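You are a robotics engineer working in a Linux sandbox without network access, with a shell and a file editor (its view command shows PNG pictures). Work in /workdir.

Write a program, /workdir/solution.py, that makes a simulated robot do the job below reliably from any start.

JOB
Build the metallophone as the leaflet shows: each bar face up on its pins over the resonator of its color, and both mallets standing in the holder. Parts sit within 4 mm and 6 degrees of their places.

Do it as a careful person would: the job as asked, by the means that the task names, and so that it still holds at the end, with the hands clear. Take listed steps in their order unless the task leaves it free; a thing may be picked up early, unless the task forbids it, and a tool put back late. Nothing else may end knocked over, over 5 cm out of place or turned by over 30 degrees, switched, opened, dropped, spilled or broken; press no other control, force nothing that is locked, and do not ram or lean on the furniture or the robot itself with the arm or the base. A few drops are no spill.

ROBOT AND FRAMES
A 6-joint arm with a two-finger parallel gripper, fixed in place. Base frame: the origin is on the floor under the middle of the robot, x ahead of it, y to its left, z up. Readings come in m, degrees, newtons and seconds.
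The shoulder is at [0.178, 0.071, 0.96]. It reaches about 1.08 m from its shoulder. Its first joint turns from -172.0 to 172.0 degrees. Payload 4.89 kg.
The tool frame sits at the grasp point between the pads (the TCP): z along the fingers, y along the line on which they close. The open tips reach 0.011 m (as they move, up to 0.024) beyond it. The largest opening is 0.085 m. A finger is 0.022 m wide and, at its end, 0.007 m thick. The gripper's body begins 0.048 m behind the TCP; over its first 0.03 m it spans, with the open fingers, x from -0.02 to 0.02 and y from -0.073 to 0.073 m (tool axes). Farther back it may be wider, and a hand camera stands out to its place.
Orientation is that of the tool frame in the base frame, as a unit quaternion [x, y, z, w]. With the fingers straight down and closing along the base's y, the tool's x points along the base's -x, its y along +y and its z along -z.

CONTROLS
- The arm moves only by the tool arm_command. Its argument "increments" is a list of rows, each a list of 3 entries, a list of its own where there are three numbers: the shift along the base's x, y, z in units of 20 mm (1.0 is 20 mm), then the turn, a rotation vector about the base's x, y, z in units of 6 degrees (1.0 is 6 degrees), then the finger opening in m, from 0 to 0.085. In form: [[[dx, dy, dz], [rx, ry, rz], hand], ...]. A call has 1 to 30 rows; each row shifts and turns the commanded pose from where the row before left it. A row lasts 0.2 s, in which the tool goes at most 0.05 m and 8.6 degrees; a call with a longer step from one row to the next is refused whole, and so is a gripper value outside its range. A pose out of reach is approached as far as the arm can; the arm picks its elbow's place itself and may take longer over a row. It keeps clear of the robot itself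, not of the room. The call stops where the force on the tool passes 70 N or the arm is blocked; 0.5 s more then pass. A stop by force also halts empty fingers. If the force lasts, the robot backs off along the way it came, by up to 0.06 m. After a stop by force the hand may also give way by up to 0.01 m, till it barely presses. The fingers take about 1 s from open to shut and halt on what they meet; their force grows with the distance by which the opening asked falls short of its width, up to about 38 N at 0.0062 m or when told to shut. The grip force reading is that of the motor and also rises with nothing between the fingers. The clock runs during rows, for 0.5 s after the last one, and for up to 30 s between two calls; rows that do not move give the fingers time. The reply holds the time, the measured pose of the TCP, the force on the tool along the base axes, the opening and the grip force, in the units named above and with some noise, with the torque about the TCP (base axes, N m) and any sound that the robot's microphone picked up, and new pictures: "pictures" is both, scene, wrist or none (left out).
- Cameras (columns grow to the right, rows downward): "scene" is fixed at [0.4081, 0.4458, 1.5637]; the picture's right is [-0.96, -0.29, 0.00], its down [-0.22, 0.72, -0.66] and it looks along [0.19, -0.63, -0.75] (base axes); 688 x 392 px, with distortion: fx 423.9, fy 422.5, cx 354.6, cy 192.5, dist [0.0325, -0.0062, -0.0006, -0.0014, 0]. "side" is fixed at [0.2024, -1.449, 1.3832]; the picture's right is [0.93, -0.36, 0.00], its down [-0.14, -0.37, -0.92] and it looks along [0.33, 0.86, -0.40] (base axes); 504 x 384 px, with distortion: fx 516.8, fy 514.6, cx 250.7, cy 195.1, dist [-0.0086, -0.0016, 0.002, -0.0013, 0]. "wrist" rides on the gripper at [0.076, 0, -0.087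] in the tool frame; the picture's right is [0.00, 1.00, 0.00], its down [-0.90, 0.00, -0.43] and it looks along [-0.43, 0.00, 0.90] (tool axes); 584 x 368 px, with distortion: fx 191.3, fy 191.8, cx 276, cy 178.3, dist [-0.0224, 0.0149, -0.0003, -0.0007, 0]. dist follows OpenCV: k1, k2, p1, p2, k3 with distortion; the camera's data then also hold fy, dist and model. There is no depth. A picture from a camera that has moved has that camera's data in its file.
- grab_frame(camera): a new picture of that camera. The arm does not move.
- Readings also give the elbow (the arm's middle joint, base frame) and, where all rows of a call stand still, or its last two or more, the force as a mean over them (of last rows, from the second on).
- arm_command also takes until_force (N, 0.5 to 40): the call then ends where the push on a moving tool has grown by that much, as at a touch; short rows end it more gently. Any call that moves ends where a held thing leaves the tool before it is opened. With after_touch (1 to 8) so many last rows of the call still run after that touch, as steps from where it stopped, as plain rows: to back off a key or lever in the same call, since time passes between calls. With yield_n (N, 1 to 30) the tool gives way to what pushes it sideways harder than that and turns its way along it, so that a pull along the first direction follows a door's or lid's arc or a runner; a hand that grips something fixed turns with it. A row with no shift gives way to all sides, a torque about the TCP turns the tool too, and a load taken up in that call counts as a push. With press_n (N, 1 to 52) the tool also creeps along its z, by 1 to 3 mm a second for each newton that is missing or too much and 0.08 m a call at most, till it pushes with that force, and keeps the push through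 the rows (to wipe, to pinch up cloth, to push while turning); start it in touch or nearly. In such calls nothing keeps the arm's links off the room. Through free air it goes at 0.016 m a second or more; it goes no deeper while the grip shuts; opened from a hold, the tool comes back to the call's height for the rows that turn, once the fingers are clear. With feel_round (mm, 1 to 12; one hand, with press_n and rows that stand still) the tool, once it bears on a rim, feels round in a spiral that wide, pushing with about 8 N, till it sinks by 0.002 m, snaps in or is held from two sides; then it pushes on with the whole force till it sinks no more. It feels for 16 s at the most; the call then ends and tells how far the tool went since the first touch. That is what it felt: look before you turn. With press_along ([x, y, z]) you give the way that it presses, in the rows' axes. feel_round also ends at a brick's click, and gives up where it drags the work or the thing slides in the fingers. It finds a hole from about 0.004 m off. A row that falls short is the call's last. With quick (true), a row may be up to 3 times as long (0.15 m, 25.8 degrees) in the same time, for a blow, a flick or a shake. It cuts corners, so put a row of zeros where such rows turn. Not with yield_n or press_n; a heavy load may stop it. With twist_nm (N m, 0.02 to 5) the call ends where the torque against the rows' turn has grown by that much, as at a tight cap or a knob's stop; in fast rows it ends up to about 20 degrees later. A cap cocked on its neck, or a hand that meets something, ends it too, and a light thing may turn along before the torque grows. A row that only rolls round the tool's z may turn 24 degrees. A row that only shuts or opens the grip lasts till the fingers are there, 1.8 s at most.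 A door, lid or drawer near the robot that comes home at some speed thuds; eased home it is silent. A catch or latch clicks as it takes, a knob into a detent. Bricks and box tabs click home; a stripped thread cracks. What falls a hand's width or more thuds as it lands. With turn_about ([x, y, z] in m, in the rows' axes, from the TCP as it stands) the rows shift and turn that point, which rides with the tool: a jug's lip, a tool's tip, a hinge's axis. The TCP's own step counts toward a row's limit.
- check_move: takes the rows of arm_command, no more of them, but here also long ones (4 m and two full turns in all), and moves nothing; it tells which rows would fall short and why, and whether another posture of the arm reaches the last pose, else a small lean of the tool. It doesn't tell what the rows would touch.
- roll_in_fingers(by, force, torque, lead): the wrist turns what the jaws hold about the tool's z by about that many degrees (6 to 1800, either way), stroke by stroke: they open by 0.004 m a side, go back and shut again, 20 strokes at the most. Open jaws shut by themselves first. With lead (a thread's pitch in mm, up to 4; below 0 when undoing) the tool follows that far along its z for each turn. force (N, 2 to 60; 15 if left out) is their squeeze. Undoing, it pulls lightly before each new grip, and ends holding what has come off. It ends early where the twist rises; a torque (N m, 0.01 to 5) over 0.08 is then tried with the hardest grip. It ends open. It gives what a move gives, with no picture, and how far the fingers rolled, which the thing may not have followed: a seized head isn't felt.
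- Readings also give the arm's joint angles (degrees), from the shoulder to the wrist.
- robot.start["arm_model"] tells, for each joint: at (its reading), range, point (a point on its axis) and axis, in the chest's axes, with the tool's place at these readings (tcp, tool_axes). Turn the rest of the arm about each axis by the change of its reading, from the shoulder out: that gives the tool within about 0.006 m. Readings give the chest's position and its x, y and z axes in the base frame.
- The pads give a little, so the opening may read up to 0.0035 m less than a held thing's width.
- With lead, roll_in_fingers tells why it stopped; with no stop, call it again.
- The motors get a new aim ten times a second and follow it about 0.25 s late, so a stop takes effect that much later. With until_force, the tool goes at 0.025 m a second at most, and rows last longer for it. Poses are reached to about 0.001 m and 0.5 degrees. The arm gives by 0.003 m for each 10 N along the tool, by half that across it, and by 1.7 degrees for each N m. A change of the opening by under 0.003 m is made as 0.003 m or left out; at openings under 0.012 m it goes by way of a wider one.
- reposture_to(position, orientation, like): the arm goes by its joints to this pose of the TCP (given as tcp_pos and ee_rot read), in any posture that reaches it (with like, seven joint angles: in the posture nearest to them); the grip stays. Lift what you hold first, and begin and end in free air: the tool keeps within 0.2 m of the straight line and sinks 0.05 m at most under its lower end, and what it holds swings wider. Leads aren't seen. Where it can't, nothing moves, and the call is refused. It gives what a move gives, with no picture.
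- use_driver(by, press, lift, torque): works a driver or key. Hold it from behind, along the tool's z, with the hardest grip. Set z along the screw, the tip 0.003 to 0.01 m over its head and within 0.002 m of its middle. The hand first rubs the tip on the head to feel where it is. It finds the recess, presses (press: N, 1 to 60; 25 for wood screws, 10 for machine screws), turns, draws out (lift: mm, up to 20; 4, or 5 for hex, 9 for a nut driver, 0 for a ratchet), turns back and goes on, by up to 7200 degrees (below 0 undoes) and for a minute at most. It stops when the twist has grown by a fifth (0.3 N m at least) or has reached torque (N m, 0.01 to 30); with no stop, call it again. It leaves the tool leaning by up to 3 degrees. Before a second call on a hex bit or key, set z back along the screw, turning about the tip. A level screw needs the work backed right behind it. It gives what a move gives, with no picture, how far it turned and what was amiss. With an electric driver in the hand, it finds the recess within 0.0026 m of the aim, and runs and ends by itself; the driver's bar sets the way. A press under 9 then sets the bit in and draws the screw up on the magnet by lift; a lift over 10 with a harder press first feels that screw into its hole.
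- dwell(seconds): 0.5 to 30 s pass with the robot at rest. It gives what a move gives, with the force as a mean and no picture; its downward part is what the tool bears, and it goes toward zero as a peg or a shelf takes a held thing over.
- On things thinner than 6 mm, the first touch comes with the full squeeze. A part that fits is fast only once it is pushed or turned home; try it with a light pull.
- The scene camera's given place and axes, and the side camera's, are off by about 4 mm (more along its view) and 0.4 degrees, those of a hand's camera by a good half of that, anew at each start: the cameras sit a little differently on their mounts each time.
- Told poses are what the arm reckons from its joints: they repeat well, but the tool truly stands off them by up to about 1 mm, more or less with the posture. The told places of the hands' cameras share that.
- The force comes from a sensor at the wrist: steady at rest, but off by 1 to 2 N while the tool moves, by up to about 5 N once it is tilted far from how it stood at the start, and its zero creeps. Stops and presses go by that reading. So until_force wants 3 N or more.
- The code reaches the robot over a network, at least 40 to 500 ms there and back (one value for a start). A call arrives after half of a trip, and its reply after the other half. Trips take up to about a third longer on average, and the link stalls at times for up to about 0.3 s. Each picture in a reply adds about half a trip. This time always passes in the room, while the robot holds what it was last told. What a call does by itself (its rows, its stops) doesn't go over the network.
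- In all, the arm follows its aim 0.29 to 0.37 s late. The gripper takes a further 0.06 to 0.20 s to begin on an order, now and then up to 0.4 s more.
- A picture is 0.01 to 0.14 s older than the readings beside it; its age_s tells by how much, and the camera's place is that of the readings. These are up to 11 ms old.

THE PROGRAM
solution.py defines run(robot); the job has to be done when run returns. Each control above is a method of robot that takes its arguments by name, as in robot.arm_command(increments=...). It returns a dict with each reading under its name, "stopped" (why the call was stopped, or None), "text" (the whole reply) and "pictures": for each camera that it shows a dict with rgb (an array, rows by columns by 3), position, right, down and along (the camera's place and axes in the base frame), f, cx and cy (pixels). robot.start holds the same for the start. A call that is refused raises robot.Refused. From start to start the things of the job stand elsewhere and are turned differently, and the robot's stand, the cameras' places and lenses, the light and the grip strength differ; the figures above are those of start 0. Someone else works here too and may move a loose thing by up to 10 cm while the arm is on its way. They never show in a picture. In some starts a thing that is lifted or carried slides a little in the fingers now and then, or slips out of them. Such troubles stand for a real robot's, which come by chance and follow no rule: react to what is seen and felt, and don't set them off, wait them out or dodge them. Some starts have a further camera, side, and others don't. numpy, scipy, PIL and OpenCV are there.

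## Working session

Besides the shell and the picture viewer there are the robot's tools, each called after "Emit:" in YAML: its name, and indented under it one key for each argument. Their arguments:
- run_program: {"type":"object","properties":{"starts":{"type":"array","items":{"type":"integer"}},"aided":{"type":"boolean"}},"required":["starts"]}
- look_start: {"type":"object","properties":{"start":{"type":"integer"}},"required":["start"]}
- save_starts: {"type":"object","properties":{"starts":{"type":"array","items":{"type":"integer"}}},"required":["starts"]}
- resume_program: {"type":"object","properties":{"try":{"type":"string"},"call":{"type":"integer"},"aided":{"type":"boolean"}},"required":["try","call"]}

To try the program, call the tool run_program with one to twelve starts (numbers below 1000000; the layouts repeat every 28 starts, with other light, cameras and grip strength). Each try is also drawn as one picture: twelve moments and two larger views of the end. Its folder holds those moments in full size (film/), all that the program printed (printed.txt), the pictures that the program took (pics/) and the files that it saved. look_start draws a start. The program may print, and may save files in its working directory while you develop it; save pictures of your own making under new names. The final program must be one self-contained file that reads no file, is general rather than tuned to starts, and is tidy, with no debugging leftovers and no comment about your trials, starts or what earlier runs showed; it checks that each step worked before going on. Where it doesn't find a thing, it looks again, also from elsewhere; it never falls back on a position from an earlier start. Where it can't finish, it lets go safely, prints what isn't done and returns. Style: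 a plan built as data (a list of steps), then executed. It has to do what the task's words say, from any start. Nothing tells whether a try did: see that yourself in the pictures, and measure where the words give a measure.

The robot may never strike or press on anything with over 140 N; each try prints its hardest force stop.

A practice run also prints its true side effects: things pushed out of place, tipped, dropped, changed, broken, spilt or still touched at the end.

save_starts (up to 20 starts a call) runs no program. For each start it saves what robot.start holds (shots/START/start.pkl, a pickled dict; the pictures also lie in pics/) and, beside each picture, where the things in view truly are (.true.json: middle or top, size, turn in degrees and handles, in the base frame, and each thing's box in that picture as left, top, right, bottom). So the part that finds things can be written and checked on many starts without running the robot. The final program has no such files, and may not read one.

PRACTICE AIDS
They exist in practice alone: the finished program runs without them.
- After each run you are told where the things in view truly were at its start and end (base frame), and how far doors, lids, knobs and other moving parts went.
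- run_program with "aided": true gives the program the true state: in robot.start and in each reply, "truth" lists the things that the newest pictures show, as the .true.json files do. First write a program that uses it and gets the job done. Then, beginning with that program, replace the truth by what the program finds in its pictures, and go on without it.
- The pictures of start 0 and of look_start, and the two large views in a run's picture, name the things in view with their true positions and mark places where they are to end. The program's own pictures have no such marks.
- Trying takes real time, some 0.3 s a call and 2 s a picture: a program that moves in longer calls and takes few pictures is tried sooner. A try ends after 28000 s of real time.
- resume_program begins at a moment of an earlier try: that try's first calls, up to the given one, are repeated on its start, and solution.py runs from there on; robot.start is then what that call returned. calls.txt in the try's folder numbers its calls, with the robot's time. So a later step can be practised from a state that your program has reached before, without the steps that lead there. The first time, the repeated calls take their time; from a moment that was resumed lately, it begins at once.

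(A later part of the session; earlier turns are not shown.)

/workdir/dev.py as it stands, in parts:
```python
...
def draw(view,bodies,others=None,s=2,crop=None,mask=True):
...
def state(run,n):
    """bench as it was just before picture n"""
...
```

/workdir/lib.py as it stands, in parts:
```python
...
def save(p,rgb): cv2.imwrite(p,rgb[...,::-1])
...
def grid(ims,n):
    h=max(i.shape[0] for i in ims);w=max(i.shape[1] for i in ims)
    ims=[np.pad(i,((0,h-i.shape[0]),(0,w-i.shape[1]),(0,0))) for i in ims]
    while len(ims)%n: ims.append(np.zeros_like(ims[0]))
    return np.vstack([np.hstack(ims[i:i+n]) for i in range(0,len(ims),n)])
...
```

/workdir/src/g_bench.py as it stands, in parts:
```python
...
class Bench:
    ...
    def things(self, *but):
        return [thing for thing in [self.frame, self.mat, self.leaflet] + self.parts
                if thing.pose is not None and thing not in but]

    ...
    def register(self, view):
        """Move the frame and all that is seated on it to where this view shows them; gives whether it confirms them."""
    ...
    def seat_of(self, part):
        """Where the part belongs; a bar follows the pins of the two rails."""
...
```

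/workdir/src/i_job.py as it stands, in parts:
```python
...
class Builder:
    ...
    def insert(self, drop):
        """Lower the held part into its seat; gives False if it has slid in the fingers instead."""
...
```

Emit:
run_program:
  starts: [3,0,25,9,19,13,10,22]
  aided: true

```text
start 3: the program ran to its end; ended at 1096 s after 439 calls; force stops 0; side effects: none; picture: runs/014_start3/film.png
truly, at the start (base frame, m): pin rail middle [0.66, -0.12, 0.765], turned -90.0 degrees; pin rail middle [0.715, -0.12, 0.765], turned -90.0 degrees; low c tone bar middle [0.818, 0.21, 0.76], turned -90.0 degrees; red resonator middle [0.828, -0.416, 0.788], turned -90.0 degrees; d tone bar middle [0.65, 0.21, 0.76], turned -90.0 degrees; orange resonator middle [0.768, -0.476, 0.784], turned -90.0 degrees; e tone bar middle [0.93, 0.21, 0.76], turned -90.0 degrees; yellow resonator middle [0.828, -0.536, 0.78], turned -90.0 degrees; f tone bar middle [0.706, 0.21, 0.76], turned -90.0 degrees; green resonator middle [0.768, -0.356, 0.778], turned -90.0 degrees; g tone bar middle [0.65, -0.45, 0.76], turned -90.0 degrees; blue resonator middle [0.768, -0.536, 0.775], turned -90.0 degrees; a tone bar middle [0.874, 0.21, 0.76], turned -90.0 degrees; purple resonator middle [0.828, -0.476, 0.772], turned -90.0 degrees; b tone bar middle [0.762, 0.21, 0.76], turned -90.0 degrees; pink resonator middle [0.768, -0.416, 0.769], turned -90.0 degrees
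truly, at the end (base frame, m): pin rail middle [0.801, -0.105, 0.841], turned -86.0 degrees; pin rail middle [0.894, -0.103, 0.841], turned -93.0 degrees; low c tone bar middle [0.846, 0.036, 0.846], turned 1.0 degrees; red resonator middle [0.845, 0.036, 0.798], turned -54.0 degrees; d tone bar middle [0.846, -0.004, 0.846], turned 1.0 degrees; orange resonator middle [0.846, -0.004, 0.802], turned -55.0 degrees; e tone bar middle [0.847, -0.044, 0.846], turned 1.0 degrees; yellow resonator middle [0.846, -0.044, 0.806], turned -126.0 degrees; f tone bar middle [0.847, -0.084, 0.846], turned 1.0 degrees; green resonator middle [0.846, -0.084, 0.808], turned -78.0 degrees; g tone bar middle [0.848, -0.123, 0.846], turned 1.0 degrees; blue resonator middle [0.847, -0.124, 0.811], turned -123.0 degrees; a tone bar middle [0.848, -0.164, 0.846], turned 1.0 degrees; purple resonator middle [0.848, -0.164, 0.814], turned -108.0 degrees; b tone bar middle [0.849, -0.203, 0.846], turned 1.0 degrees; pink resonator middle [0.848, -0.204, 0.817], turned -76.0 degrees
Could not fit the far mallet: it was not found. Not done: fit the far mallet, fit the near mallet, inspect the instrument.

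start 0: the program ran to its end; ended at 834 s after 325 calls; force stops 0; side effects: none; picture: runs/014_start0/film.png
truly, at the start (base frame, m): pin rail middle [0.56, -0.27, 0.765], turned -90.0 degrees; pin rail middle [0.615, -0.27, 0.765], turned -90.0 degrees; low c tone bar middle [0.718, 0.06, 0.76], turned -90.0 degrees; red resonator middle [0.728, -0.566, 0.788], turned -90.0 degrees; d tone bar middle [0.55, 0.06, 0.76], turned -90.0 degrees; orange resonator middle [0.668, -0.626, 0.784], turned -90.0 degrees; e tone bar middle [0.83, 0.06, 0.76], turned -90.0 degrees; yellow resonator middle [0.728, -0.686, 0.78], turned -90.0 degrees; f tone bar middle [0.606, 0.06, 0.76], turned -90.0 degrees; green resonator middle [0.668, -0.506, 0.778], turned -90.0 degrees; g tone bar middle [0.55, -0.6, 0.76], turned -90.0 degrees; blue resonator middle [0.656, -0.685, 0.775], turned -157.0 degrees; a tone bar middle [0.763, 0.073, 0.76], turned -87.0 degrees; purple resonator middle [0.739, -0.633, 0.772], turned -125.0 degrees; b tone bar middle [0.662, 0.06, 0.76], turned -90.0 degrees; pink resonator middle [0.668, -0.566, 0.769], turned -90.0 degrees
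truly, at the end (base frame, m): pin rail middle [0.704, -0.252, 0.841], turned -86.0 degrees; pin rail middle [0.796, -0.251, 0.841], turned -93.0 degrees; low c tone bar middle [0.749, -0.112, 0.846], turned 0.0 degrees; red resonator middle [0.75, -0.112, 0.798], turned -59.0 degrees; d tone bar middle [0.75, -0.151, 0.846], turned 0.0 degrees; orange resonator middle [0.75, -0.152, 0.802], turned -78.0 degrees; e tone bar middle [0.75, -0.192, 0.846], turned 0.0 degrees; yellow resonator middle [0.751, -0.192, 0.806], turned -126.0 degrees; f tone bar middle [0.75, -0.232, 0.846], turned 0.0 degrees; green resonator middle [0.75, -0.232, 0.808], turned -100.0 degrees; g tone bar middle [0.606, -0.601, 0.76], turned -89.0 degrees; blue resonator middle [0.751, -0.272, 0.811], turned 176.0 degrees; a tone bar middle [0.763, 0.073, 0.76], turned -87.0 degrees; purple resonator middle [0.751, -0.312, 0.814], turned -168.0 degrees; b tone bar middle [0.662, 0.06, 0.76], turned -90.0 degrees; pink resonator middle [0.751, -0.352, 0.817], turned -76.0 degrees
Could not fit the G bar: the arm stopped on its way (it fell short). Not done: fit the G bar, fit the A bar, fit the B bar, fit the high C bar, fit the far mallet, fit the near mallet, inspect the instrument.

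start 25: the program ran to its end; ended at 1504 s after 520 calls; force stops 0; side effects: none; picture: runs/014_start25/film.png
truly, at the start (base frame, m): pin rail middle [0.543, -0.182, 0.748], turned -90.0 degrees; pin rail middle [0.665, -0.22, 0.765], turned -90.0 degrees; low c tone bar middle [0.768, 0.11, 0.76], turned -90.0 degrees; red resonator middle [0.683, -0.448, 0.788], turned -88.0 degrees; d tone bar middle [0.6, 0.11, 0.76], turned -90.0 degrees; orange resonator middle [0.718, -0.576, 0.784], turned -90.0 degrees; e tone bar middle [0.88, 0.11, 0.76], turned -90.0 degrees; yellow resonator middle [0.94, -0.37, 0.769], turned 136.0 degrees; f tone bar middle [0.656, 0.11, 0.76], turned -90.0 degrees; green resonator middle [0.596, -0.432, 0.778], turned 114.0 degrees; g tone bar middle [0.6, -0.55, 0.76], turned -90.0 degrees; blue resonator middle [0.718, -0.636, 0.775], turned -90.0 degrees; a tone bar middle [0.824, 0.11, 0.76], turned -90.0 degrees; purple resonator middle [0.772, -0.544, 0.772], turned 78.0 degrees; b tone bar middle [0.712, 0.11, 0.76], turned -90.0 degrees; pink resonator middle [0.718, -0.499, 0.769], turned 176.0 degrees
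truly, at the end (base frame, m): pin rail middle [0.754, -0.202, 0.841], turned 94.0 degrees; pin rail middle [0.846, -0.202, 0.841], turned -93.0 degrees; low c tone bar middle [0.8, -0.062, 0.846], turned 0.0 degrees; red resonator middle [0.799, -0.063, 0.798], turned -71.0 degrees; d tone bar middle [0.799, -0.102, 0.846], turned 0.0 degrees; orange resonator middle [0.799, -0.102, 0.802], turned -82.0 degrees; e tone bar middle [0.799, -0.142, 0.846], turned 0.0 degrees; yellow resonator middle [0.799, -0.142, 0.806], turned 116.0 degrees; f tone bar middle [0.799, -0.182, 0.846], turned 1.0 degrees; green resonator middle [0.8, -0.182, 0.808], turned 132.0 degrees; g tone bar middle [0.799, -0.221, 0.846], turned 0.0 degrees; blue resonator middle [0.8, -0.222, 0.811], turned -110.0 degrees; a tone bar middle [0.799, -0.262, 0.846], turned 0.0 degrees; purple resonator middle [0.8, -0.261, 0.814], turned 72.0 degrees; b tone bar middle [0.8, -0.301, 0.846], turned 0.0 degrees; pink resonator middle [0.8, -0.302, 0.817], turned -169.0 degrees
Could not fit the far mallet: the fingers met something on their way to it. Not done: fit the far mallet, fit the near mallet, inspect the instrument.

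start 9: the program ran to its end; ended at 1730 s after 625 calls; force stops 0; side effects: none; picture: runs/014_start9/film.png
truly, at the start (base frame, m): pin rail middle [0.66, -0.12, 0.765], turned -90.0 degrees; pin rail middle [0.715, -0.12, 0.765], turned -90.0 degrees; low c tone bar middle [0.818, 0.21, 0.76], turned -90.0 degrees; red resonator middle [0.957, -0.17, 0.788], turned 92.0 degrees; d tone bar middle [0.65, 0.21, 0.76], turned -90.0 degrees; orange resonator middle [0.768, -0.476, 0.784], turned -90.0 degrees; e tone bar middle [0.93, 0.21, 0.76], turned -90.0 degrees; yellow resonator middle [0.828, -0.536, 0.78], turned -90.0 degrees; f tone bar middle [0.706, 0.21, 0.76], turned -90.0 degrees; green resonator middle [0.768, -0.356, 0.778], turned -90.0 degrees; g tone bar middle [0.666, -0.402, 0.759], turned 90.0 degrees; blue resonator middle [0.768, -0.536, 0.775], turned -90.0 degrees; a tone bar middle [0.874, 0.21, 0.76], turned -90.0 degrees; purple resonator middle [0.828, -0.476, 0.772], turned -90.0 degrees; b tone bar middle [0.762, 0.21, 0.76], turned -90.0 degrees; pink resonator middle [0.71, -0.549, 0.769], turned -89.0 degrees
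truly, at the end (base frame, m): pin rail middle [0.898, -0.101, 0.841], turned -93.0 degrees; pin rail middle [0.805, -0.103, 0.841], turned -86.0 degrees; low c tone bar middle [0.85, 0.038, 0.846], turned 0.0 degrees; red resonator middle [0.851, 0.039, 0.798], turned 99.0 degrees; d tone bar middle [0.851, -0.002, 0.846], turned 0.0 degrees; orange resonator middle [0.85, -0.002, 0.802], turned -55.0 degrees; e tone bar middle [0.851, -0.042, 0.846], turned 0.0 degrees; yellow resonator middle [0.851, -0.042, 0.806], turned -124.0 degrees; f tone bar middle [0.851, -0.082, 0.846], turned 0.0 degrees; green resonator middle [0.851, -0.082, 0.808], turned -73.0 degrees; g tone bar middle [0.85, -0.121, 0.846], turned 1.0 degrees; blue resonator middle [0.851, -0.123, 0.811], turned -131.0 degrees; a tone bar middle [0.851, -0.162, 0.846], turned 0.0 degrees; purple resonator middle [0.851, -0.163, 0.814], turned -110.0 degrees; b tone bar middle [0.851, -0.202, 0.846], turned 0.0 degrees; pink resonator middle [0.851, -0.203, 0.817], turned -74.0 degrees
Could not fit the near mallet: no grip on it is in reach and clear of the other things. Not done: fit the near mallet, inspect the instrument.

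start 19: the program ran to its end; ended at 366 s after 168 calls; force stops 0; side effects: none; picture: runs/014_start19/film.png
truly, at the start (base frame, m): pin rail middle [0.66, -0.12, 0.765], turned -90.0 degrees; pin rail middle [0.715, -0.12, 0.765], turned -90.0 degrees; low c tone bar middle [0.818, 0.21, 0.76], turned -90.0 degrees; red resonator middle [0.828, -0.416, 0.788], turned -90.0 degrees; d tone bar middle [0.65, 0.21, 0.76], turned -90.0 degrees; orange resonator middle [0.765, -0.459, 0.784], turned -61.0 degrees; e tone bar middle [0.93, 0.21, 0.76], turned -90.0 degrees; yellow resonator middle [0.837, -0.543, 0.78], turned -70.0 degrees; f tone bar middle [0.706, 0.21, 0.76], turned -90.0 degrees; green resonator middle [0.768, -0.356, 0.778], turned -90.0 degrees; g tone bar middle [0.616, -0.473, 0.751], turned -90.0 degrees; blue resonator middle [0.768, -0.536, 0.775], turned -90.0 degrees; a tone bar middle [0.874, 0.21, 0.76], turned -90.0 degrees; purple resonator middle [0.828, -0.476, 0.772], turned -90.0 degrees; b tone bar middle [0.762, 0.21, 0.76], turned -90.0 degrees; pink resonator middle [0.705, -0.346, 0.769], turned -123.0 degrees
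truly, at the end (base frame, m): pin rail middle [0.66, -0.12, 0.765], turned -90.0 degrees; pin rail middle [0.715, -0.12, 0.765], turned -90.0 degrees; low c tone bar middle [0.818, 0.21, 0.76], turned -90.0 degrees; red resonator middle [0.828, -0.416, 0.788], turned -90.0 degrees; d tone bar middle [0.65, 0.21, 0.76], turned -90.0 degrees; orange resonator middle [0.765, -0.459, 0.784], turned -61.0 degrees; e tone bar middle [0.93, 0.21, 0.76], turned -90.0 degrees; yellow resonator middle [0.837, -0.543, 0.78], turned -70.0 degrees; f tone bar middle [0.706, 0.21, 0.76], turned -90.0 degrees; green resonator middle [0.768, -0.356, 0.778], turned -90.0 degrees; g tone bar middle [0.616, -0.473, 0.751], turned -90.0 degrees; blue resonator middle [0.768, -0.536, 0.775], turned -90.0 degrees; a tone bar middle [0.874, 0.21, 0.76], turned -90.0 degrees; purple resonator middle [0.828, -0.476, 0.772], turned -90.0 degrees; b tone bar middle [0.762, 0.21, 0.76], turned -90.0 degrees; pink resonator middle [0.705, -0.346, 0.769], turned -123.0 degrees
Could not find the parts: the frame is not where it was first seen. Not done: find the parts, fit the red resonator, fit the orange resonator, fit the yellow resonator, fit the green resonator, fit the blue resonator, fit the purple resonator, fit the pink resonator, fit the white resonator, fit the far pin rail, fit the near pin rail, fit the low C bar, fit the D bar, fit the E bar, fit the F bar, fit the G bar, fit the A bar, fit the B bar, fit the high C bar, fit the far mallet, fit the near mallet, inspect the instrument.

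start 13: the program ran to its end; ended at 1244 s after 473 calls; force stops 0; side effects: none; picture: runs/014_start13/film.png
truly, at the start (base frame, m): pin rail middle [0.66, -0.17, 0.765], turned -90.0 degrees; pin rail middle [0.715, -0.17, 0.765], turned -90.0 degrees; low c tone bar middle [0.818, 0.16, 0.76], turned -90.0 degrees; red resonator middle [0.828, -0.466, 0.788], turned -90.0 degrees; d tone bar middle [0.65, 0.16, 0.76], turned -90.0 degrees; orange resonator middle [0.768, -0.526, 0.784], turned -90.0 degrees; e tone bar middle [0.93, 0.16, 0.76], turned -90.0 degrees; yellow resonator middle [0.828, -0.586, 0.78], turned -90.0 degrees; f tone bar middle [0.706, 0.16, 0.76], turned -90.0 degrees; green resonator middle [0.768, -0.406, 0.778], turned -90.0 degrees; g tone bar middle [0.65, -0.5, 0.76], turned -90.0 degrees; blue resonator middle [0.768, -0.586, 0.775], turned -90.0 degrees; a tone bar middle [0.874, 0.16, 0.76], turned -90.0 degrees; purple resonator middle [0.828, -0.526, 0.772], turned -90.0 degrees; b tone bar middle [0.762, 0.16, 0.76], turned -90.0 degrees; pink resonator middle [0.768, -0.466, 0.769], turned -90.0 degrees
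truly, at the end (base frame, m): pin rail middle [0.804, -0.153, 0.841], turned -87.0 degrees; pin rail middle [0.896, -0.153, 0.841], turned -93.0 degrees; low c tone bar middle [0.85, -0.012, 0.846], turned 0.0 degrees; red resonator middle [0.85, -0.012, 0.798], turned -67.0 degrees; d tone bar middle [0.85, -0.053, 0.846], turned 0.0 degrees; orange resonator middle [0.85, -0.052, 0.802], turned -97.0 degrees; e tone bar middle [0.849, -0.092, 0.846], turned 0.0 degrees; yellow resonator middle [0.85, -0.092, 0.806], turned -128.0 degrees; f tone bar middle [0.85, -0.132, 0.846], turned 0.0 degrees; green resonator middle [0.85, -0.132, 0.808], turned -78.0 degrees; g tone bar middle [0.849, -0.172, 0.846], turned 0.0 degrees; blue resonator middle [0.85, -0.172, 0.811], turned -126.0 degrees; a tone bar middle [0.85, -0.212, 0.846], turned 0.0 degrees; purple resonator middle [0.85, -0.212, 0.814], turned -145.0 degrees; b tone bar middle [0.849, -0.252, 0.846], turned 0.0 degrees; pink resonator middle [0.85, -0.252, 0.817], turned -77.0 degrees
Could not fit the far mallet: it was not found. Not done: fit the far mallet, fit the near mallet, inspect the instrument.

start 10: the program ran to its end; ended at 1173 s after 444 calls; force stops 0; side effects: none; picture: runs/014_start10/film.png
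truly, at the start (base frame, m): pin rail middle [0.616, -0.12, 0.765], turned -82.0 degrees; pin rail middle [0.715, -0.12, 0.765], turned -90.0 degrees; low c tone bar middle [0.818, 0.21, 0.76], turned -90.0 degrees; red resonator middle [0.822, -0.429, 0.788], turned 95.0 degrees; d tone bar middle [0.65, 0.21, 0.76], turned -90.0 degrees; orange resonator middle [0.768, -0.476, 0.784], turned -90.0 degrees; e tone bar middle [0.93, 0.21, 0.76], turned -90.0 degrees; yellow resonator middle [0.828, -0.536, 0.78], turned -90.0 degrees; f tone bar middle [0.706, 0.21, 0.76], turned -90.0 degrees; green resonator middle [0.838, -0.355, 0.778], turned 117.0 degrees; g tone bar middle [0.65, -0.45, 0.76], turned -90.0 degrees; blue resonator middle [0.768, -0.536, 0.775], turned -90.0 degrees; a tone bar middle [0.874, 0.21, 0.76], turned -90.0 degrees; purple resonator middle [0.828, -0.476, 0.772], turned -90.0 degrees; b tone bar middle [0.762, 0.21, 0.76], turned -90.0 degrees; pink resonator middle [0.663, -0.335, 0.769], turned -5.0 degrees
truly, at the end (base frame, m): pin rail middle [0.803, -0.102, 0.841], turned -87.0 degrees; pin rail middle [0.896, -0.102, 0.841], turned -93.0 degrees; low c tone bar middle [0.849, 0.039, 0.846], turned 0.0 degrees; red resonator middle [0.851, 0.038, 0.798], turned 128.0 degrees; d tone bar middle [0.849, -0.003, 0.846], turned 0.0 degrees; orange resonator middle [0.85, -0.002, 0.802], turned -67.0 degrees; e tone bar middle [0.849, -0.043, 0.846], turned 0.0 degrees; yellow resonator middle [0.85, -0.043, 0.806], turned -125.0 degrees; f tone bar middle [0.85, -0.083, 0.846], turned 0.0 degrees; green resonator middle [0.85, -0.083, 0.808], turned 131.0 degrees; g tone bar middle [0.85, -0.123, 0.846], turned 0.0 degrees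; blue resonator middle [0.85, -0.123, 0.811], turned -127.0 degrees; a tone bar middle [0.85, -0.163, 0.846], turned 0.0 degrees; purple resonator middle [0.85, -0.163, 0.814], turned -114.0 degrees; b tone bar middle [0.85, -0.201, 0.846], turned 0.0 degrees; pink resonator middle [0.85, -0.203, 0.817], turned -51.0 degrees
Could not fit the far mallet: it was not found. Not done: fit the far mallet, fit the near mallet, inspect the instrument.

start 22: the program ran to its end; ended at 1258 s after 494 calls; force stops 0; side effects: chime mallet0 is still touched; picture: runs/014_start22/film.png
truly, at the start (base frame, m): pin rail middle [0.61, -0.22, 0.765], turned -90.0 degrees; pin rail middle [0.665, -0.22, 0.765], turned -90.0 degrees; low c tone bar middle [0.768, 0.11, 0.76], turned -90.0 degrees; red resonator middle [0.778, -0.516, 0.788], turned -90.0 degrees; d tone bar middle [0.6, 0.11, 0.76], turned -90.0 degrees; orange resonator middle [0.718, -0.576, 0.784], turned -90.0 degrees; e tone bar middle [0.88, 0.11, 0.76], turned -90.0 degrees; yellow resonator middle [0.778, -0.636, 0.78], turned -90.0 degrees; f tone bar middle [0.656, 0.11, 0.76], turned -90.0 degrees; green resonator middle [0.937, -0.329, 0.767], turned 134.0 degrees; g tone bar middle [0.586, -0.554, 0.76], turned 73.0 degrees; blue resonator middle [0.708, -0.628, 0.775], turned 118.0 degrees; a tone bar middle [0.824, 0.11, 0.76], turned -90.0 degrees; purple resonator middle [0.778, -0.576, 0.772], turned -90.0 degrees; b tone bar middle [0.712, 0.11, 0.76], turned -90.0 degrees; pink resonator middle [0.678, -0.443, 0.769], turned -117.0 degrees
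truly, at the end (base frame, m): pin rail middle [0.803, -0.088, 0.85], turned -128.0 degrees; pin rail middle [0.726, -0.037, 0.853], turned -121.0 degrees; low c tone bar middle [0.843, 0.053, 0.867], turned -33.0 degrees; red resonator middle [0.844, 0.056, 0.819], turned -116.0 degrees; d tone bar middle [0.819, 0.02, 0.864], turned -34.0 degrees; orange resonator middle [0.821, 0.024, 0.82], turned -129.0 degrees; e tone bar middle [0.797, -0.013, 0.861], turned -34.0 degrees; yellow resonator middle [0.799, -0.01, 0.821], turned 152.0 degrees; f tone bar middle [0.775, -0.046, 0.858], turned -33.0 degrees; green resonator middle [0.777, -0.043, 0.82], turned 139.0 degrees; g tone bar middle [0.753, -0.079, 0.855], turned -33.0 degrees; blue resonator middle [0.755, -0.076, 0.82], turned 96.0 degrees; a tone bar middle [0.732, -0.112, 0.852], turned -34.0 degrees; purple resonator middle [0.732, -0.109, 0.821], turned -35.0 degrees; b tone bar middle [0.709, -0.145, 0.849], turned -34.0 degrees; pink resonator middle [0.71, -0.144, 0.82], turned -50.0 degrees
Could not inspect the instrument: the arm stopped on its way (it fell short). Not done: inspect the instrument.
```

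```bash
cd /workdir; sed -n '5,9p' /tmp/mon.txt; for s in 3 22; do echo == $s; sed -n '/fit the far mallet/,$p' runs/014_start$s/log.txt | grep -E "^(STEP|carry|TROU|insert|verify|measure|watch|find)" | sed -e 's/watch \[\([0-9.]*\) *\([0-9.]*\)[^]]*\]/watch \1 \2/' | cut -c1-140 | head -36; done
```

```text
root         1  0.2  0.3  65288 13236 ?        S<Ll 00:05   0:39 /process_api --firecracker-init --addr 0.0.0.0:2024 --max-ws-buffer-size 32768 --bloc
04:45:02
Mem:            3984         296        3661          13         252        3688
USER       PID %CPU %MEM    VSZ   RSS TTY      STAT START   TIME COMMAND
== 3
STEP fit the far mallet
carry far mallet 6.43 2 1 False 0.005 [-20.48   0.    95.49   0.   105.     0.  ]
measure far mallet [0.82 0.86] [-0.05 -0.76 -0.69 -0.25 -0.   -0.  ]
watch 0.41 0.39 [-0.61 -0.18 -0.   -0.01 -0.01  0.04] keys [[-1.0, 0.7, 71.4]]
watch 0.42 0.39 [ 0.34 -0.   -0.   -0.02  0.01  0.04] keys [[-1.5, -0.3, 50.0]]
insert 5.7 46 5.0 [0. 0.] [0.  0.1] [0.  0.1] [2.8, -1.0, 0.5] [-0.3 -0.1 -1. ]
verify far mallet 0.38 0.3 [-0.13  0.25  0.05  0.15 -0.19  0.  ] False
TROUBLE it does not sit in its place
verify far mallet 0.31 0.6 [ 0.29  0.36 -0.44 -0.03  0.34 -0.  ] False
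find far mallet 0.14 [  70.6 -100.9   19.9] 90.0
find far mallet 0.14 [  70.9 -100.    19.9] 90.5
find far mallet 0.17 [  37.4 -152.6    7.5] 88.6
find far mallet 0.14 [  69.7 -101.2   21.8] 90.0
find far mallet 0.59 [-156.   249.9    7.1] 90.0
find far mallet 0.59 [-155.9  249.9    7.1] 90.0
find far mallet 0.59 [-153.4  249.9    7. ] 90.0
TROUBLE no grip on it is in reach and clear of the other things
verify far mallet 0.32 0.2 [-0.16  0.05  0.   -0.59 -0.32 -0.  ] False
find far mallet 0.14 [33.8 91.2 26.1] 86.2
find far mallet 0.25 [35.4 92.6 24.5] 92.5
find far mallet 0.11 [30.3 97.5 16. ] 87.7
find far mallet 0.25 [35.8 92.5 24.5] 92.1
find far mallet 0.46 [-223.9 -286.7    7.4] 90.0
find far mallet 0.46 [-223.9 -286.7    7.4] 90.0
find far mallet 0.46 [-223.9 -286.7    7.5] 90.0
find far mallet 0.46 [-223.9 -286.7    7.4] 90.0
find far mallet 0.37 [-361.4 -225.1   34.7] 90.0
find far mallet 0.31 [-351.5 -233.1   38.8] 90.0
find far mallet 0.37 [-356.3 -263.6   40.8] 90.0
find far mallet 0.36 [-360.6 -224.5   35.1] 90.0
find far mallet 0.38 [-141.5 -420.4   91.2] 90.0
find far mallet 0.37 [-140.7 -420.4   91.2] 90.0
find far mallet 0.37 [-141.1 -420.4   91.2] 90.0
find far mallet 0.26 [-305.5 -222.1   79.3] 100.8
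find far mallet 0.22 [-177.3  -19.1  120.1] 90.0
find far mallet 0.37 [-138.3 -420.3   91.5] 90.0
== 22
STEP fit the far mallet
carry far mallet 6.85 2 0 True 0.005 [-18.46   0.    90.     0.    90.     0.  ]
measure far mallet [0.83 0.87] [ 0.08 -0.21 -1.26 -0.07 -0.01 -0.  ]
carry far mallet 3.39 0 0 False 0.0015 [-19.81   0.   106.62   0.   130.     0.  ]
measure far mallet [0.87 0.86] [-0.03  0.67 -0.52  0.37 -2.34  0.  ]
carry far mallet 2.54 0 2 False 0.0015 [-16.81   0.   104.1    0.   130.     0.  ]
measure far mallet [0.86 0.85] [ 0.49  0.04 -0.15 -0.    0.19 -0.  ]
watch 0.59 0.52 [-0.17  0.03 -0.21 -0.22 -0.06  0.09] keys [[-0.6, 1.1, 71.1]]
watch 0.54 0.49 [-0.01 -0.02 -0.14  0.03  0.08 -0.01] keys [[-0.9, 0.1, 50.4]]
insert 2.0 46 1.5 [0. 0.] [-0.5  0.4] [-0.5  0.4] [0.1, 1.1, -0.2] [-0.6 -0.3 -0.8]
verify far mallet 0.6 1.0 [ 0.31 -0.49 -0.79 -0.88  0.29 -0.  ] True
STEP fit the near mallet
carry near mallet 5.75 2 0 False 0.005 [-20.48   0.    95.49   0.   105.     0.  ]
measure near mallet [0.83 0.88] [-0.04 -0.44 -0.69 -0.15 -0.   -0.  ]
watch 0.54 0.48 [-3.83 -0.55  4.86 -0.27  5.59  0.43] keys [[-3.0, 1.8, 72.6]]
watch 0.58 0.52 [-0.43 -0.16 -0.08  0.04  0.53  0.07] keys [[-0.1, -0.7, 70.9]]
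watch 0.63 0.56 [-0.53  0.05 -0.22 -0.03  0.64  0.03] keys [[-0.5, 0.2, 50.9]]
insert 48.5 46 19.0 [0. 0.] [-1.  -0.3] [-0.4 -0.4] [0.3, 1.9, -0.2] [-0.1 -0.  -1. ]
insert 48.4 46 19.0 [ 1.6 -0. ] [-0.6  0.3] [2.  0.6] [0.7, 1.8, -0.1] [-0.1 -0.  -1. ]
insert 48.2 46 19.0 [-1.6  0. ] [-0.2 -0.5] [-1.1  0.4] [0.9, 2.6, 0.2] [-0.1 -0.  -1. ]
watch 0.64 0.57 [-0.47  0.02 -0.21 -0.02  0.62  0.04] keys [[-0.7, 0.9, 50.8]]
insert 48.6 46 19.0 [0. 0.] [-0.6  0.7] [0.2 0.3] [0.4, 1.5, 0.7] [-0.1 -0.  -1. ]
insert 48.7 46 19.0 [ 1.6 -0. ] [-0.6  0.3] [ 1.5 -0.6] [0.4, 2.4, 0.0] [-0.1 -0.  -1. ]
insert 48.5 46 19.0 [-1.6  0. ] [-0.7  0.1] [-1.5 -0.2] [0.6, 2.1, 0.0] [-0.1 -0.  -1. ]
insert 48.5 46 19.0 [0.  1.6] [-0.9  0.5] [-0.6  1.5] [0.5, 1.9, -0.1] [-0.1 -0.  -1. ]
insert 48.3 46 19.0 [-0.  -1.6] [-1.1 -0.2] [-0.6 -1.9] [1.0, 2.3, -0.3] [-0.1 -0.  -1. ]
watch 0.57 0.51 [-0.42 -0.05 -0.2   0.03  0.64 -0.01] keys [[-1.3, -0.1, 51.2]]
insert 48.8 46 19.0 [0. 0.] [-0.7  0.4] [ 0.3 -0.2] [0.9, 2.0, -0.2] [-0.1 -0.  -1. ]
insert 48.7 46 19.0 [ 1.6 -0. ] [-1.2  0.3] [ 1.8 -0.2] [0.7, 1.7, -0.6] [-0.1 -0.  -1. ]
insert 48.6 46 19.0 [-1.6  0. ] [ 0.8 -0.1] [ 0.3 -0.5] [1.5, 1.5, -0.4] [-0.1 -0.  -1. ]
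insert 48.4 46 19.0 [0.  1.6] [1.  0.4] [2.1 1.5] [1.2, 1.6, 0.3] [-0.1 -0.  -1. ]
insert 48.9 46 19.0 [-0.  -1.6] [ 1.  -0.3] [ 1.6 -2.4] [0.5, 2.2, 1.2] [-0.1 -0.  -1. ]
insert 48.7 46 19.0 [ 3.2 -0. ] [0.7 0.1] [ 4.8 -0.8] [0.8, 2.5, -0.4] [-0.1 -0.  -1. ]
insert 48.6 46 19.0 [-3.2  0. ] [ 0.5 -0.6] [-2.1 -0.9] [1.3, 2.1, -0.3] [-0.1 -0.  -1. ]
insert 48.7 46 19.0 [1.6 1.6] [ 1.3 -0.5] [3.5 0.9] [0.5, 2.0, -0.2] [-0.1 -0.  -1. ]
insert 48.5 46 19.0 [-1.6 -1.6] [0.9 0. ] [ 0.4 -1.9] [1.9, 2.2, 0.2] [-0.1 -0.  -1. ]
```

View /workdir/runs/014_start22/film.png

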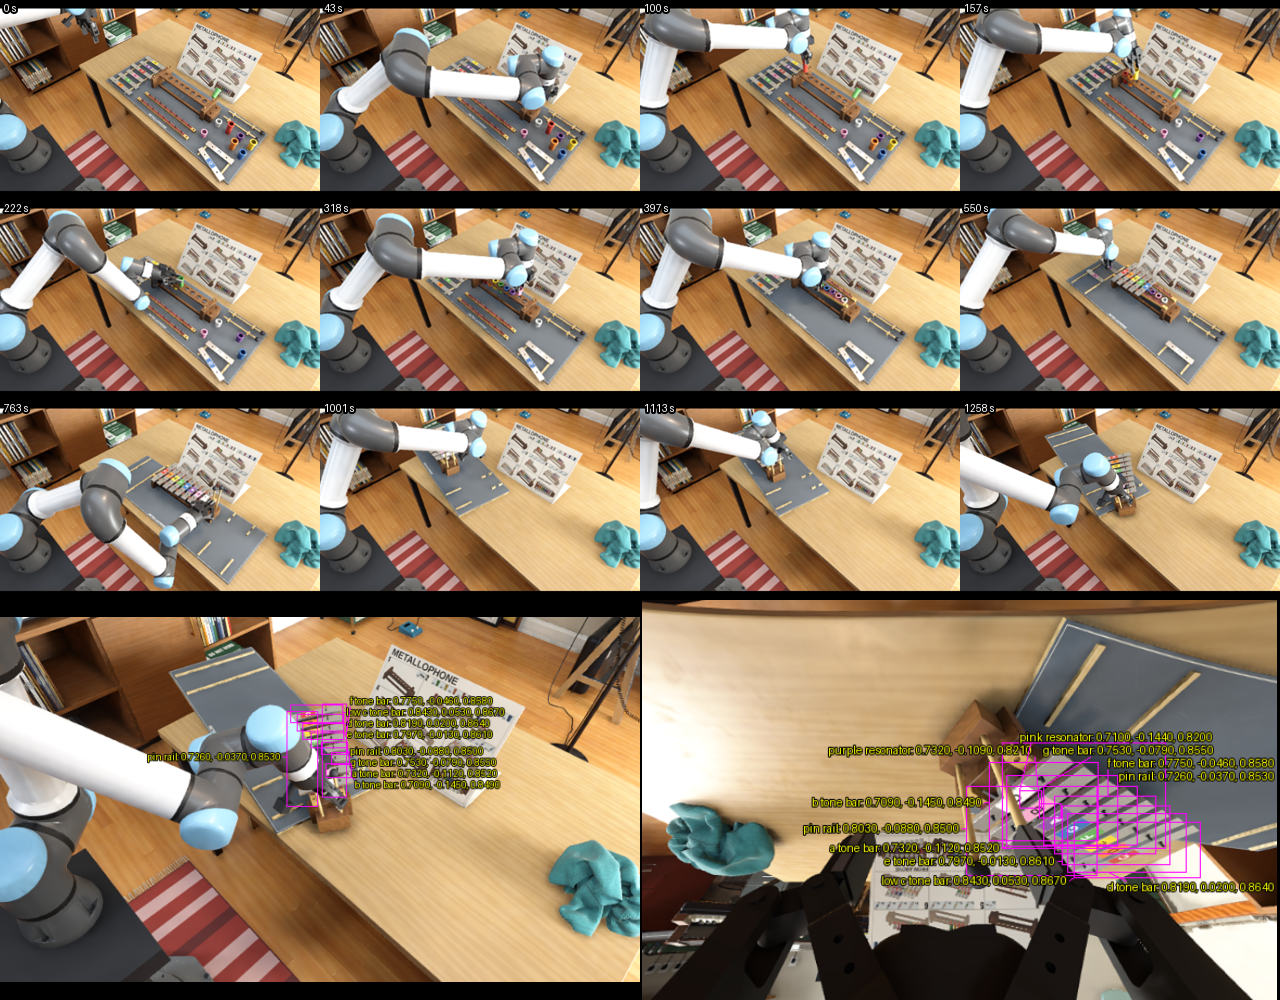

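```bash
cd /workdir && export OMP_NUM_THREADS=1 && sed -n '/fit the near mallet/,$p' runs/014_start22/log.txt | grep -vE "^   off|^register|^find|until_force|^insert" | sed -e 's/watch \[\([0-9.]*\) *\([0-9.]*\)[^]]*\]/watch \1 \2/' -e "s/{'pictures': 'wrist'}//" | cut -c1-120 | sed -n '3,62p'; sed -n '/fit the far mallet/,$p' runs/014_start3/log.txt | grep -o "pic[0-9][0-9]*" | head -8 | xargs
```

```text
   c287 t=693.4 n=19 p=[ 801.1 -557.5  823.8] f=[0.1, 0.7, -0.1] w=21.6 g=0.0    
   c288 t=694.5 n=1 p=[ 801.1 -557.4  823.7] f=[0.1, 0.8, 0.0] w=21.6 g=0.1    pic93
measure near mallet [0.83 0.88] [-0.04 -0.44 -0.69 -0.15 -0.   -0.  ]
   c290 t=699.8 n=2 p=[ 826.1 -543.5  780.4] f=[0.1, 0.7, -0.5] w=7.6 g=35.6    
   c291 t=705.6 n=25 p=[ 755.9 -400.2  922.8] f=[0.3, 1.6, -1.2] w=7.6 g=35.3    
   c292 t=706.8 n=1 p=[ 755.9 -400.3  922.9] f=[0.0, 1.6, -0.9] w=7.6 g=35.3    pic94
watch 0.54 0.48 [-3.83 -0.55  4.86 -0.27  5.59  0.43] keys [[-3.0, 1.8, 72.6]]
   c293 t=709.5 n=5 p=[ 750.6 -401.6  918.2] f=[0.9, 2.1, -0.7] w=7.6 g=36.1    
   c294 t=710.5 n=1 p=[ 750.7 -401.4  918.3] f=[1.1, 1.9, -0.7] w=7.6 g=36.1    pic95
watch 0.58 0.52 [-0.43 -0.16 -0.08  0.04  0.53  0.07] keys [[-0.1, -0.7, 70.9]]
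   c296 t=714.1 n=1 p=[ 750.6 -400.   897.8] f=[0.9, 2.1, -1.3] w=7.6 g=35.3    pic96
watch 0.63 0.56 [-0.53  0.05 -0.22 -0.03  0.64  0.03] keys [[-0.5, 0.2, 50.9]]
   c300 t=723.4 n=1 p=[ 749.2 -401.1  904. ] f=[0.5, 3.1, -2.0] w=7.6 g=36.0    
   c302 t=725.6 n=1 p=[ 749.4 -400.6  897.2] f=[0.3, 2.1, -2.0] w=7.6 g=35.8    pic97
watch 0.64 0.57 [-0.47  0.02 -0.21 -0.02  0.62  0.04] keys [[-0.7, 0.9, 50.8]]
   c308 t=739.2 n=1 p=[ 750.2 -402.4  903.7] f=[0.7, 2.5, -1.5] w=7.6 g=35.9    
   c310 t=741.4 n=1 p=[ 750.3 -401.   897.4] f=[0.5, 2.1, -1.8] w=7.6 g=35.9    pic98
watch 0.57 0.51 [-0.42 -0.05 -0.2   0.03  0.64 -0.01] keys [[-1.3, -0.1, 51.2]]
   c322 t=772.3 n=1 p=[ 751.7 -399.3  903.8] f=[0.7, 1.5, -1.9] w=7.6 g=35.7    
TROUBLE it does not go into its place
   c323 t=781.5 n=30 p=[ 615.7 -351.4  869.6] f=[0.2, -0.6, 0.2] w=7.6 g=35.9    
   c325 t=787.9 n=2 p=[ 615.5 -351.2  781.7] f=[0.5, 0.2, 0.1] w=15.6 g=0.0    
   c326 t=789.1 n=2 p=[ 615.7 -355.4  831.6] f=[0.3, 0.0, -0.7] w=15.6 g=0.0    
   c327 t=791.5 n=8 p=[ 622.3 -366.   913.3] f=[0.6, -0.5, 0.0] w=85.3 g=0.2    
   c328 t=792.6 n=1 p=[ 622.2 -366.   913.1] f=[0.6, -0.4, 0.3] w=85.3 g=0.1    pic99
   c329 t=795.2 n=9 p=[ 586.  -355.5  910.1] f=[0.6, -0.2, 0.2] w=85.3 g=0.0    
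   c330 t=796.2 n=1 p=[ 585.9 -355.6  910. ] f=[0.6, -0.1, 0.3] w=85.3 g=0.1    pic100
   c331 t=799.1 n=10 p=[ 620.6 -343.2  913.2] f=[0.3, 0.3, -0.2] w=85.3 g=0.0    
   c332 t=800.1 n=1 p=[ 620.4 -343.5  913.6] f=[0.6, -0.2, -0.1] w=85.3 g=0.1    pic101
follow_frame 0.73 2048
verify near mallet 0.38 0.3 [ 0.31 -0.06  0.14 -1.09  2.14  0.  ] False
carry near mallet 3.19 0 2 False 0.0015 [-16.81   0.   104.1    0.   130.     0.  ]
   c333 t=811.1 n=25 p=[ 616.2 -396.5  813.2] f=[0.5, 1.0, -1.2] w=21.2 g=0.0    
   c334 t=812.1 n=1 p=[ 616.1 -396.5  813.5] f=[0.4, 1.2, -1.2] w=21.2 g=0.1    pic102
measure near mallet [0.78 0.83] [-0.13  0.86  2.2   0.38  0.    0.  ]
   c336 t=817.1 n=2 p=[ 616.  -367.3  774.4] f=[1.4, -0.2, -1.1] w=7.6 g=36.0    
   c337 t=823.9 n=30 p=[ 761.1 -409.2  932.9] f=[0.2, 0.3, -0.6] w=7.6 g=36.1    
   c338 t=824.9 n=1 p=[ 761.  -409.   932.8] f=[0.2, 0.3, -0.2] w=7.6 g=35.5    pic103
watch 0.48 0.44 [ 0.   -0.17 -0.    0.06  0.   -0.02] keys [[0.4, 0.5, 72.0]]
   c340 t=828.7 n=1 p=[ 760.  -409.7  911.4] f=[0.0, 0.7, 0.0] w=7.6 g=35.9    pic104
watch 0.51 0.48 [ 0.04 -0.   -0.    0.03  0.   -0.02] keys [[-0.3, 0.0, 50.8]]
   c344 t=837.7 n=1 p=[ 758.  -409.5  917.2] f=[0.3, 0.9, -1.1] w=7.6 g=35.8    
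   c346 t=839.9 n=1 p=[ 760.3 -409.   911.8] f=[0.5, 0.9, -1.0] w=7.6 g=36.5    pic105
watch 0.5 0.46 [ 0.42  0.29 -0.   -0.08  0.01  0.03] keys [[0.0, 0.3, 50.8]]
   c352 t=853.4 n=1 p=[ 761.9 -411.   918.6] f=[0.5, 0.3, -1.4] w=7.6 g=36.2    
   c354 t=855.6 n=1 p=[ 761.  -410.2  911.2] f=[0.9, 0.8, -0.3] w=7.6 g=35.8    pic106
watch 0.54 0.49 [ 0.35  0.05 -0.   -0.03  0.01  0.01] keys [[0.3, -0.8, 50.1]]
   c362 t=878.7 n=2 p=[ 758.5 -410.2  863.3] f=[0.6, 0.4, -0.3] w=15.6 g=0.1    
   c363 t=879.9 n=2 p=[ 724.9 -428.6  894.9] f=[0.3, 0.9, -1.0] w=15.6 g=0.1    
   c364 t=880.9 n=1 p=[ 724.9 -428.7  895. ] f=[0.8, 1.0, -1.3] w=15.6 g=0.1    pic107
verify near mallet 0.62 0.3 [-0.09 -0.13 -0.23  0.14 -0.53  0.  ] True
STEP inspect the instrument
   c365 t=885.5 n=16 p=[ 806.2 -120.4  958.5] f=[0.5, -0.1, 0.5] w=85.3 g=0.1    
   c366 t=886.5 n=1 p=[ 806.2 -120.6  958.7] f=[0.7, -0.3, 0.6] w=85.3 g=0.0    pic108
   c367 t=888.4 n=5 p=[ 792.1 -282.2  986.4] f=[0.1, -0.1, 0.2] w=85.3 g=0.0    
   c368 t=889.4 n=1 p=[ 792.1 -282.   986.4] f=[0.4, 0.4, -0.1] w=85.3 g=0.0    pic109
   c369 t=892.3 n=10 p=[ 732.  -471.4  984.4] f=[0.3, 0.7, -1.0] w=85.3 g=0.2    
   c370 t=893.3 n=1 p=[ 732.1 -471.1  983.9] f=[0.4, 0.8, -1.2] w=85.3 g=0.1    pic110
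verify low C bar 0.82 0.7 [ 0.3   0.36 -0.17  0.8  -0.14 -0.01] True
verify D bar 0.84 0.6 [-0.22  0.31 -0.06  0.65 -0.14 -0.12] True
pic85 pic86 pic87 pic88 pic89 pic90 pic91 pic92
```

```bash
cd /workdir && export OMP_NUM_THREADS=1 && sed -n '/STEP inspect/,$p' runs/014_start22/log.txt | grep -E "verify|TROU|carry|f=\[[^]]*[0-9][0-9]\.|register|follow" | cut -c1-120 | sed -n '8,24p'; cat > v/r5.py <<'E'
import sys; sys.path.insert(0,'.')
from dev import *
ims=[]
for run,n,seat in (('014_start3',87,0),('014_start3',88,1),('014_start22',96,0),('014_start22',104,0)):
    b,v=state(run,n)
    if seat: b.part.pose=b.seat_of(b.part)
    b.register(v)
    ims.append(draw(v,[b.frame]+b.parts[-2:],b.things(),s=2.4,crop=(130,80,430,368),mask=False))
save('v/a.png',grid(ims,2))
E
python v/r5.py
```

```text
verify B bar 0.85 0.7 [-0.4   0.19 -0.45  0.05 -0.14 -0.14] True
verify high C bar 0.77 1.0 [ 0.43 -0.62 -0.29 -0.62 -0.05 -0.2 ] True
verify far mallet 0.42 1.6 [ 1.46 -0.4   0.41  0.61 -0.45  0.  ] False
verify near mallet 0.55 1.8 [ 1.   -0.93 -1.18  0.11 -0.27  0.  ] False
follow_frame 0.7 1836
verify far mallet 0.33 1.3 [ 1.23 -0.29  0.08 -0.41  0.41 -0.  ] False
   c394 t=955.5 n=18 p=[ 654.2 -240.1  905. ] f=[1.5, -29.9, 18.1] w=85.3 g=0.0    
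TROUBLE the arm stopped on its way (it fell short)
   c395 t=956.6 n=2 p=[ 654.  -240.1  904.9] f=[0.7, -29.9, 18.0] w=85.3 g=0.1    
   c396 t=957.8 n=2 p=[ 653.1 -222.1  943.3] f=[-1.8, -10.8, -2.6] w=85.3 g=0.1    
TROUBLE the arm stopped on its way (it fell short)
   c397 t=959.0 n=2 p=[ 653.  -222.2  943.8] f=[-2.0, -10.6, -2.7] w=85.3 g=0.0    
follow_frame 0.23 3105
verify far mallet 0.03 0.2 [-0.16 -0.13  0.    0.48 -0.62  0.  ] False
   c409 t=990.0 n=11 p=[ 585.5 -254.1  913. ] f=[-1.5, -21.9, 3.2] w=82.8 g=0.1    
   c410 t=991.1 n=1 p=[ 585.5 -253.8  913. ] f=[-1.7, -21.5, 2.8] w=82.8 g=0.1 {'pictures': 'wrist'}   pic127
   c411 t=993.9 n=10 p=[677.6  79.3 907.6] f=[-5.5, -21.1, 2.7] w=82.8 g=0.1    
```

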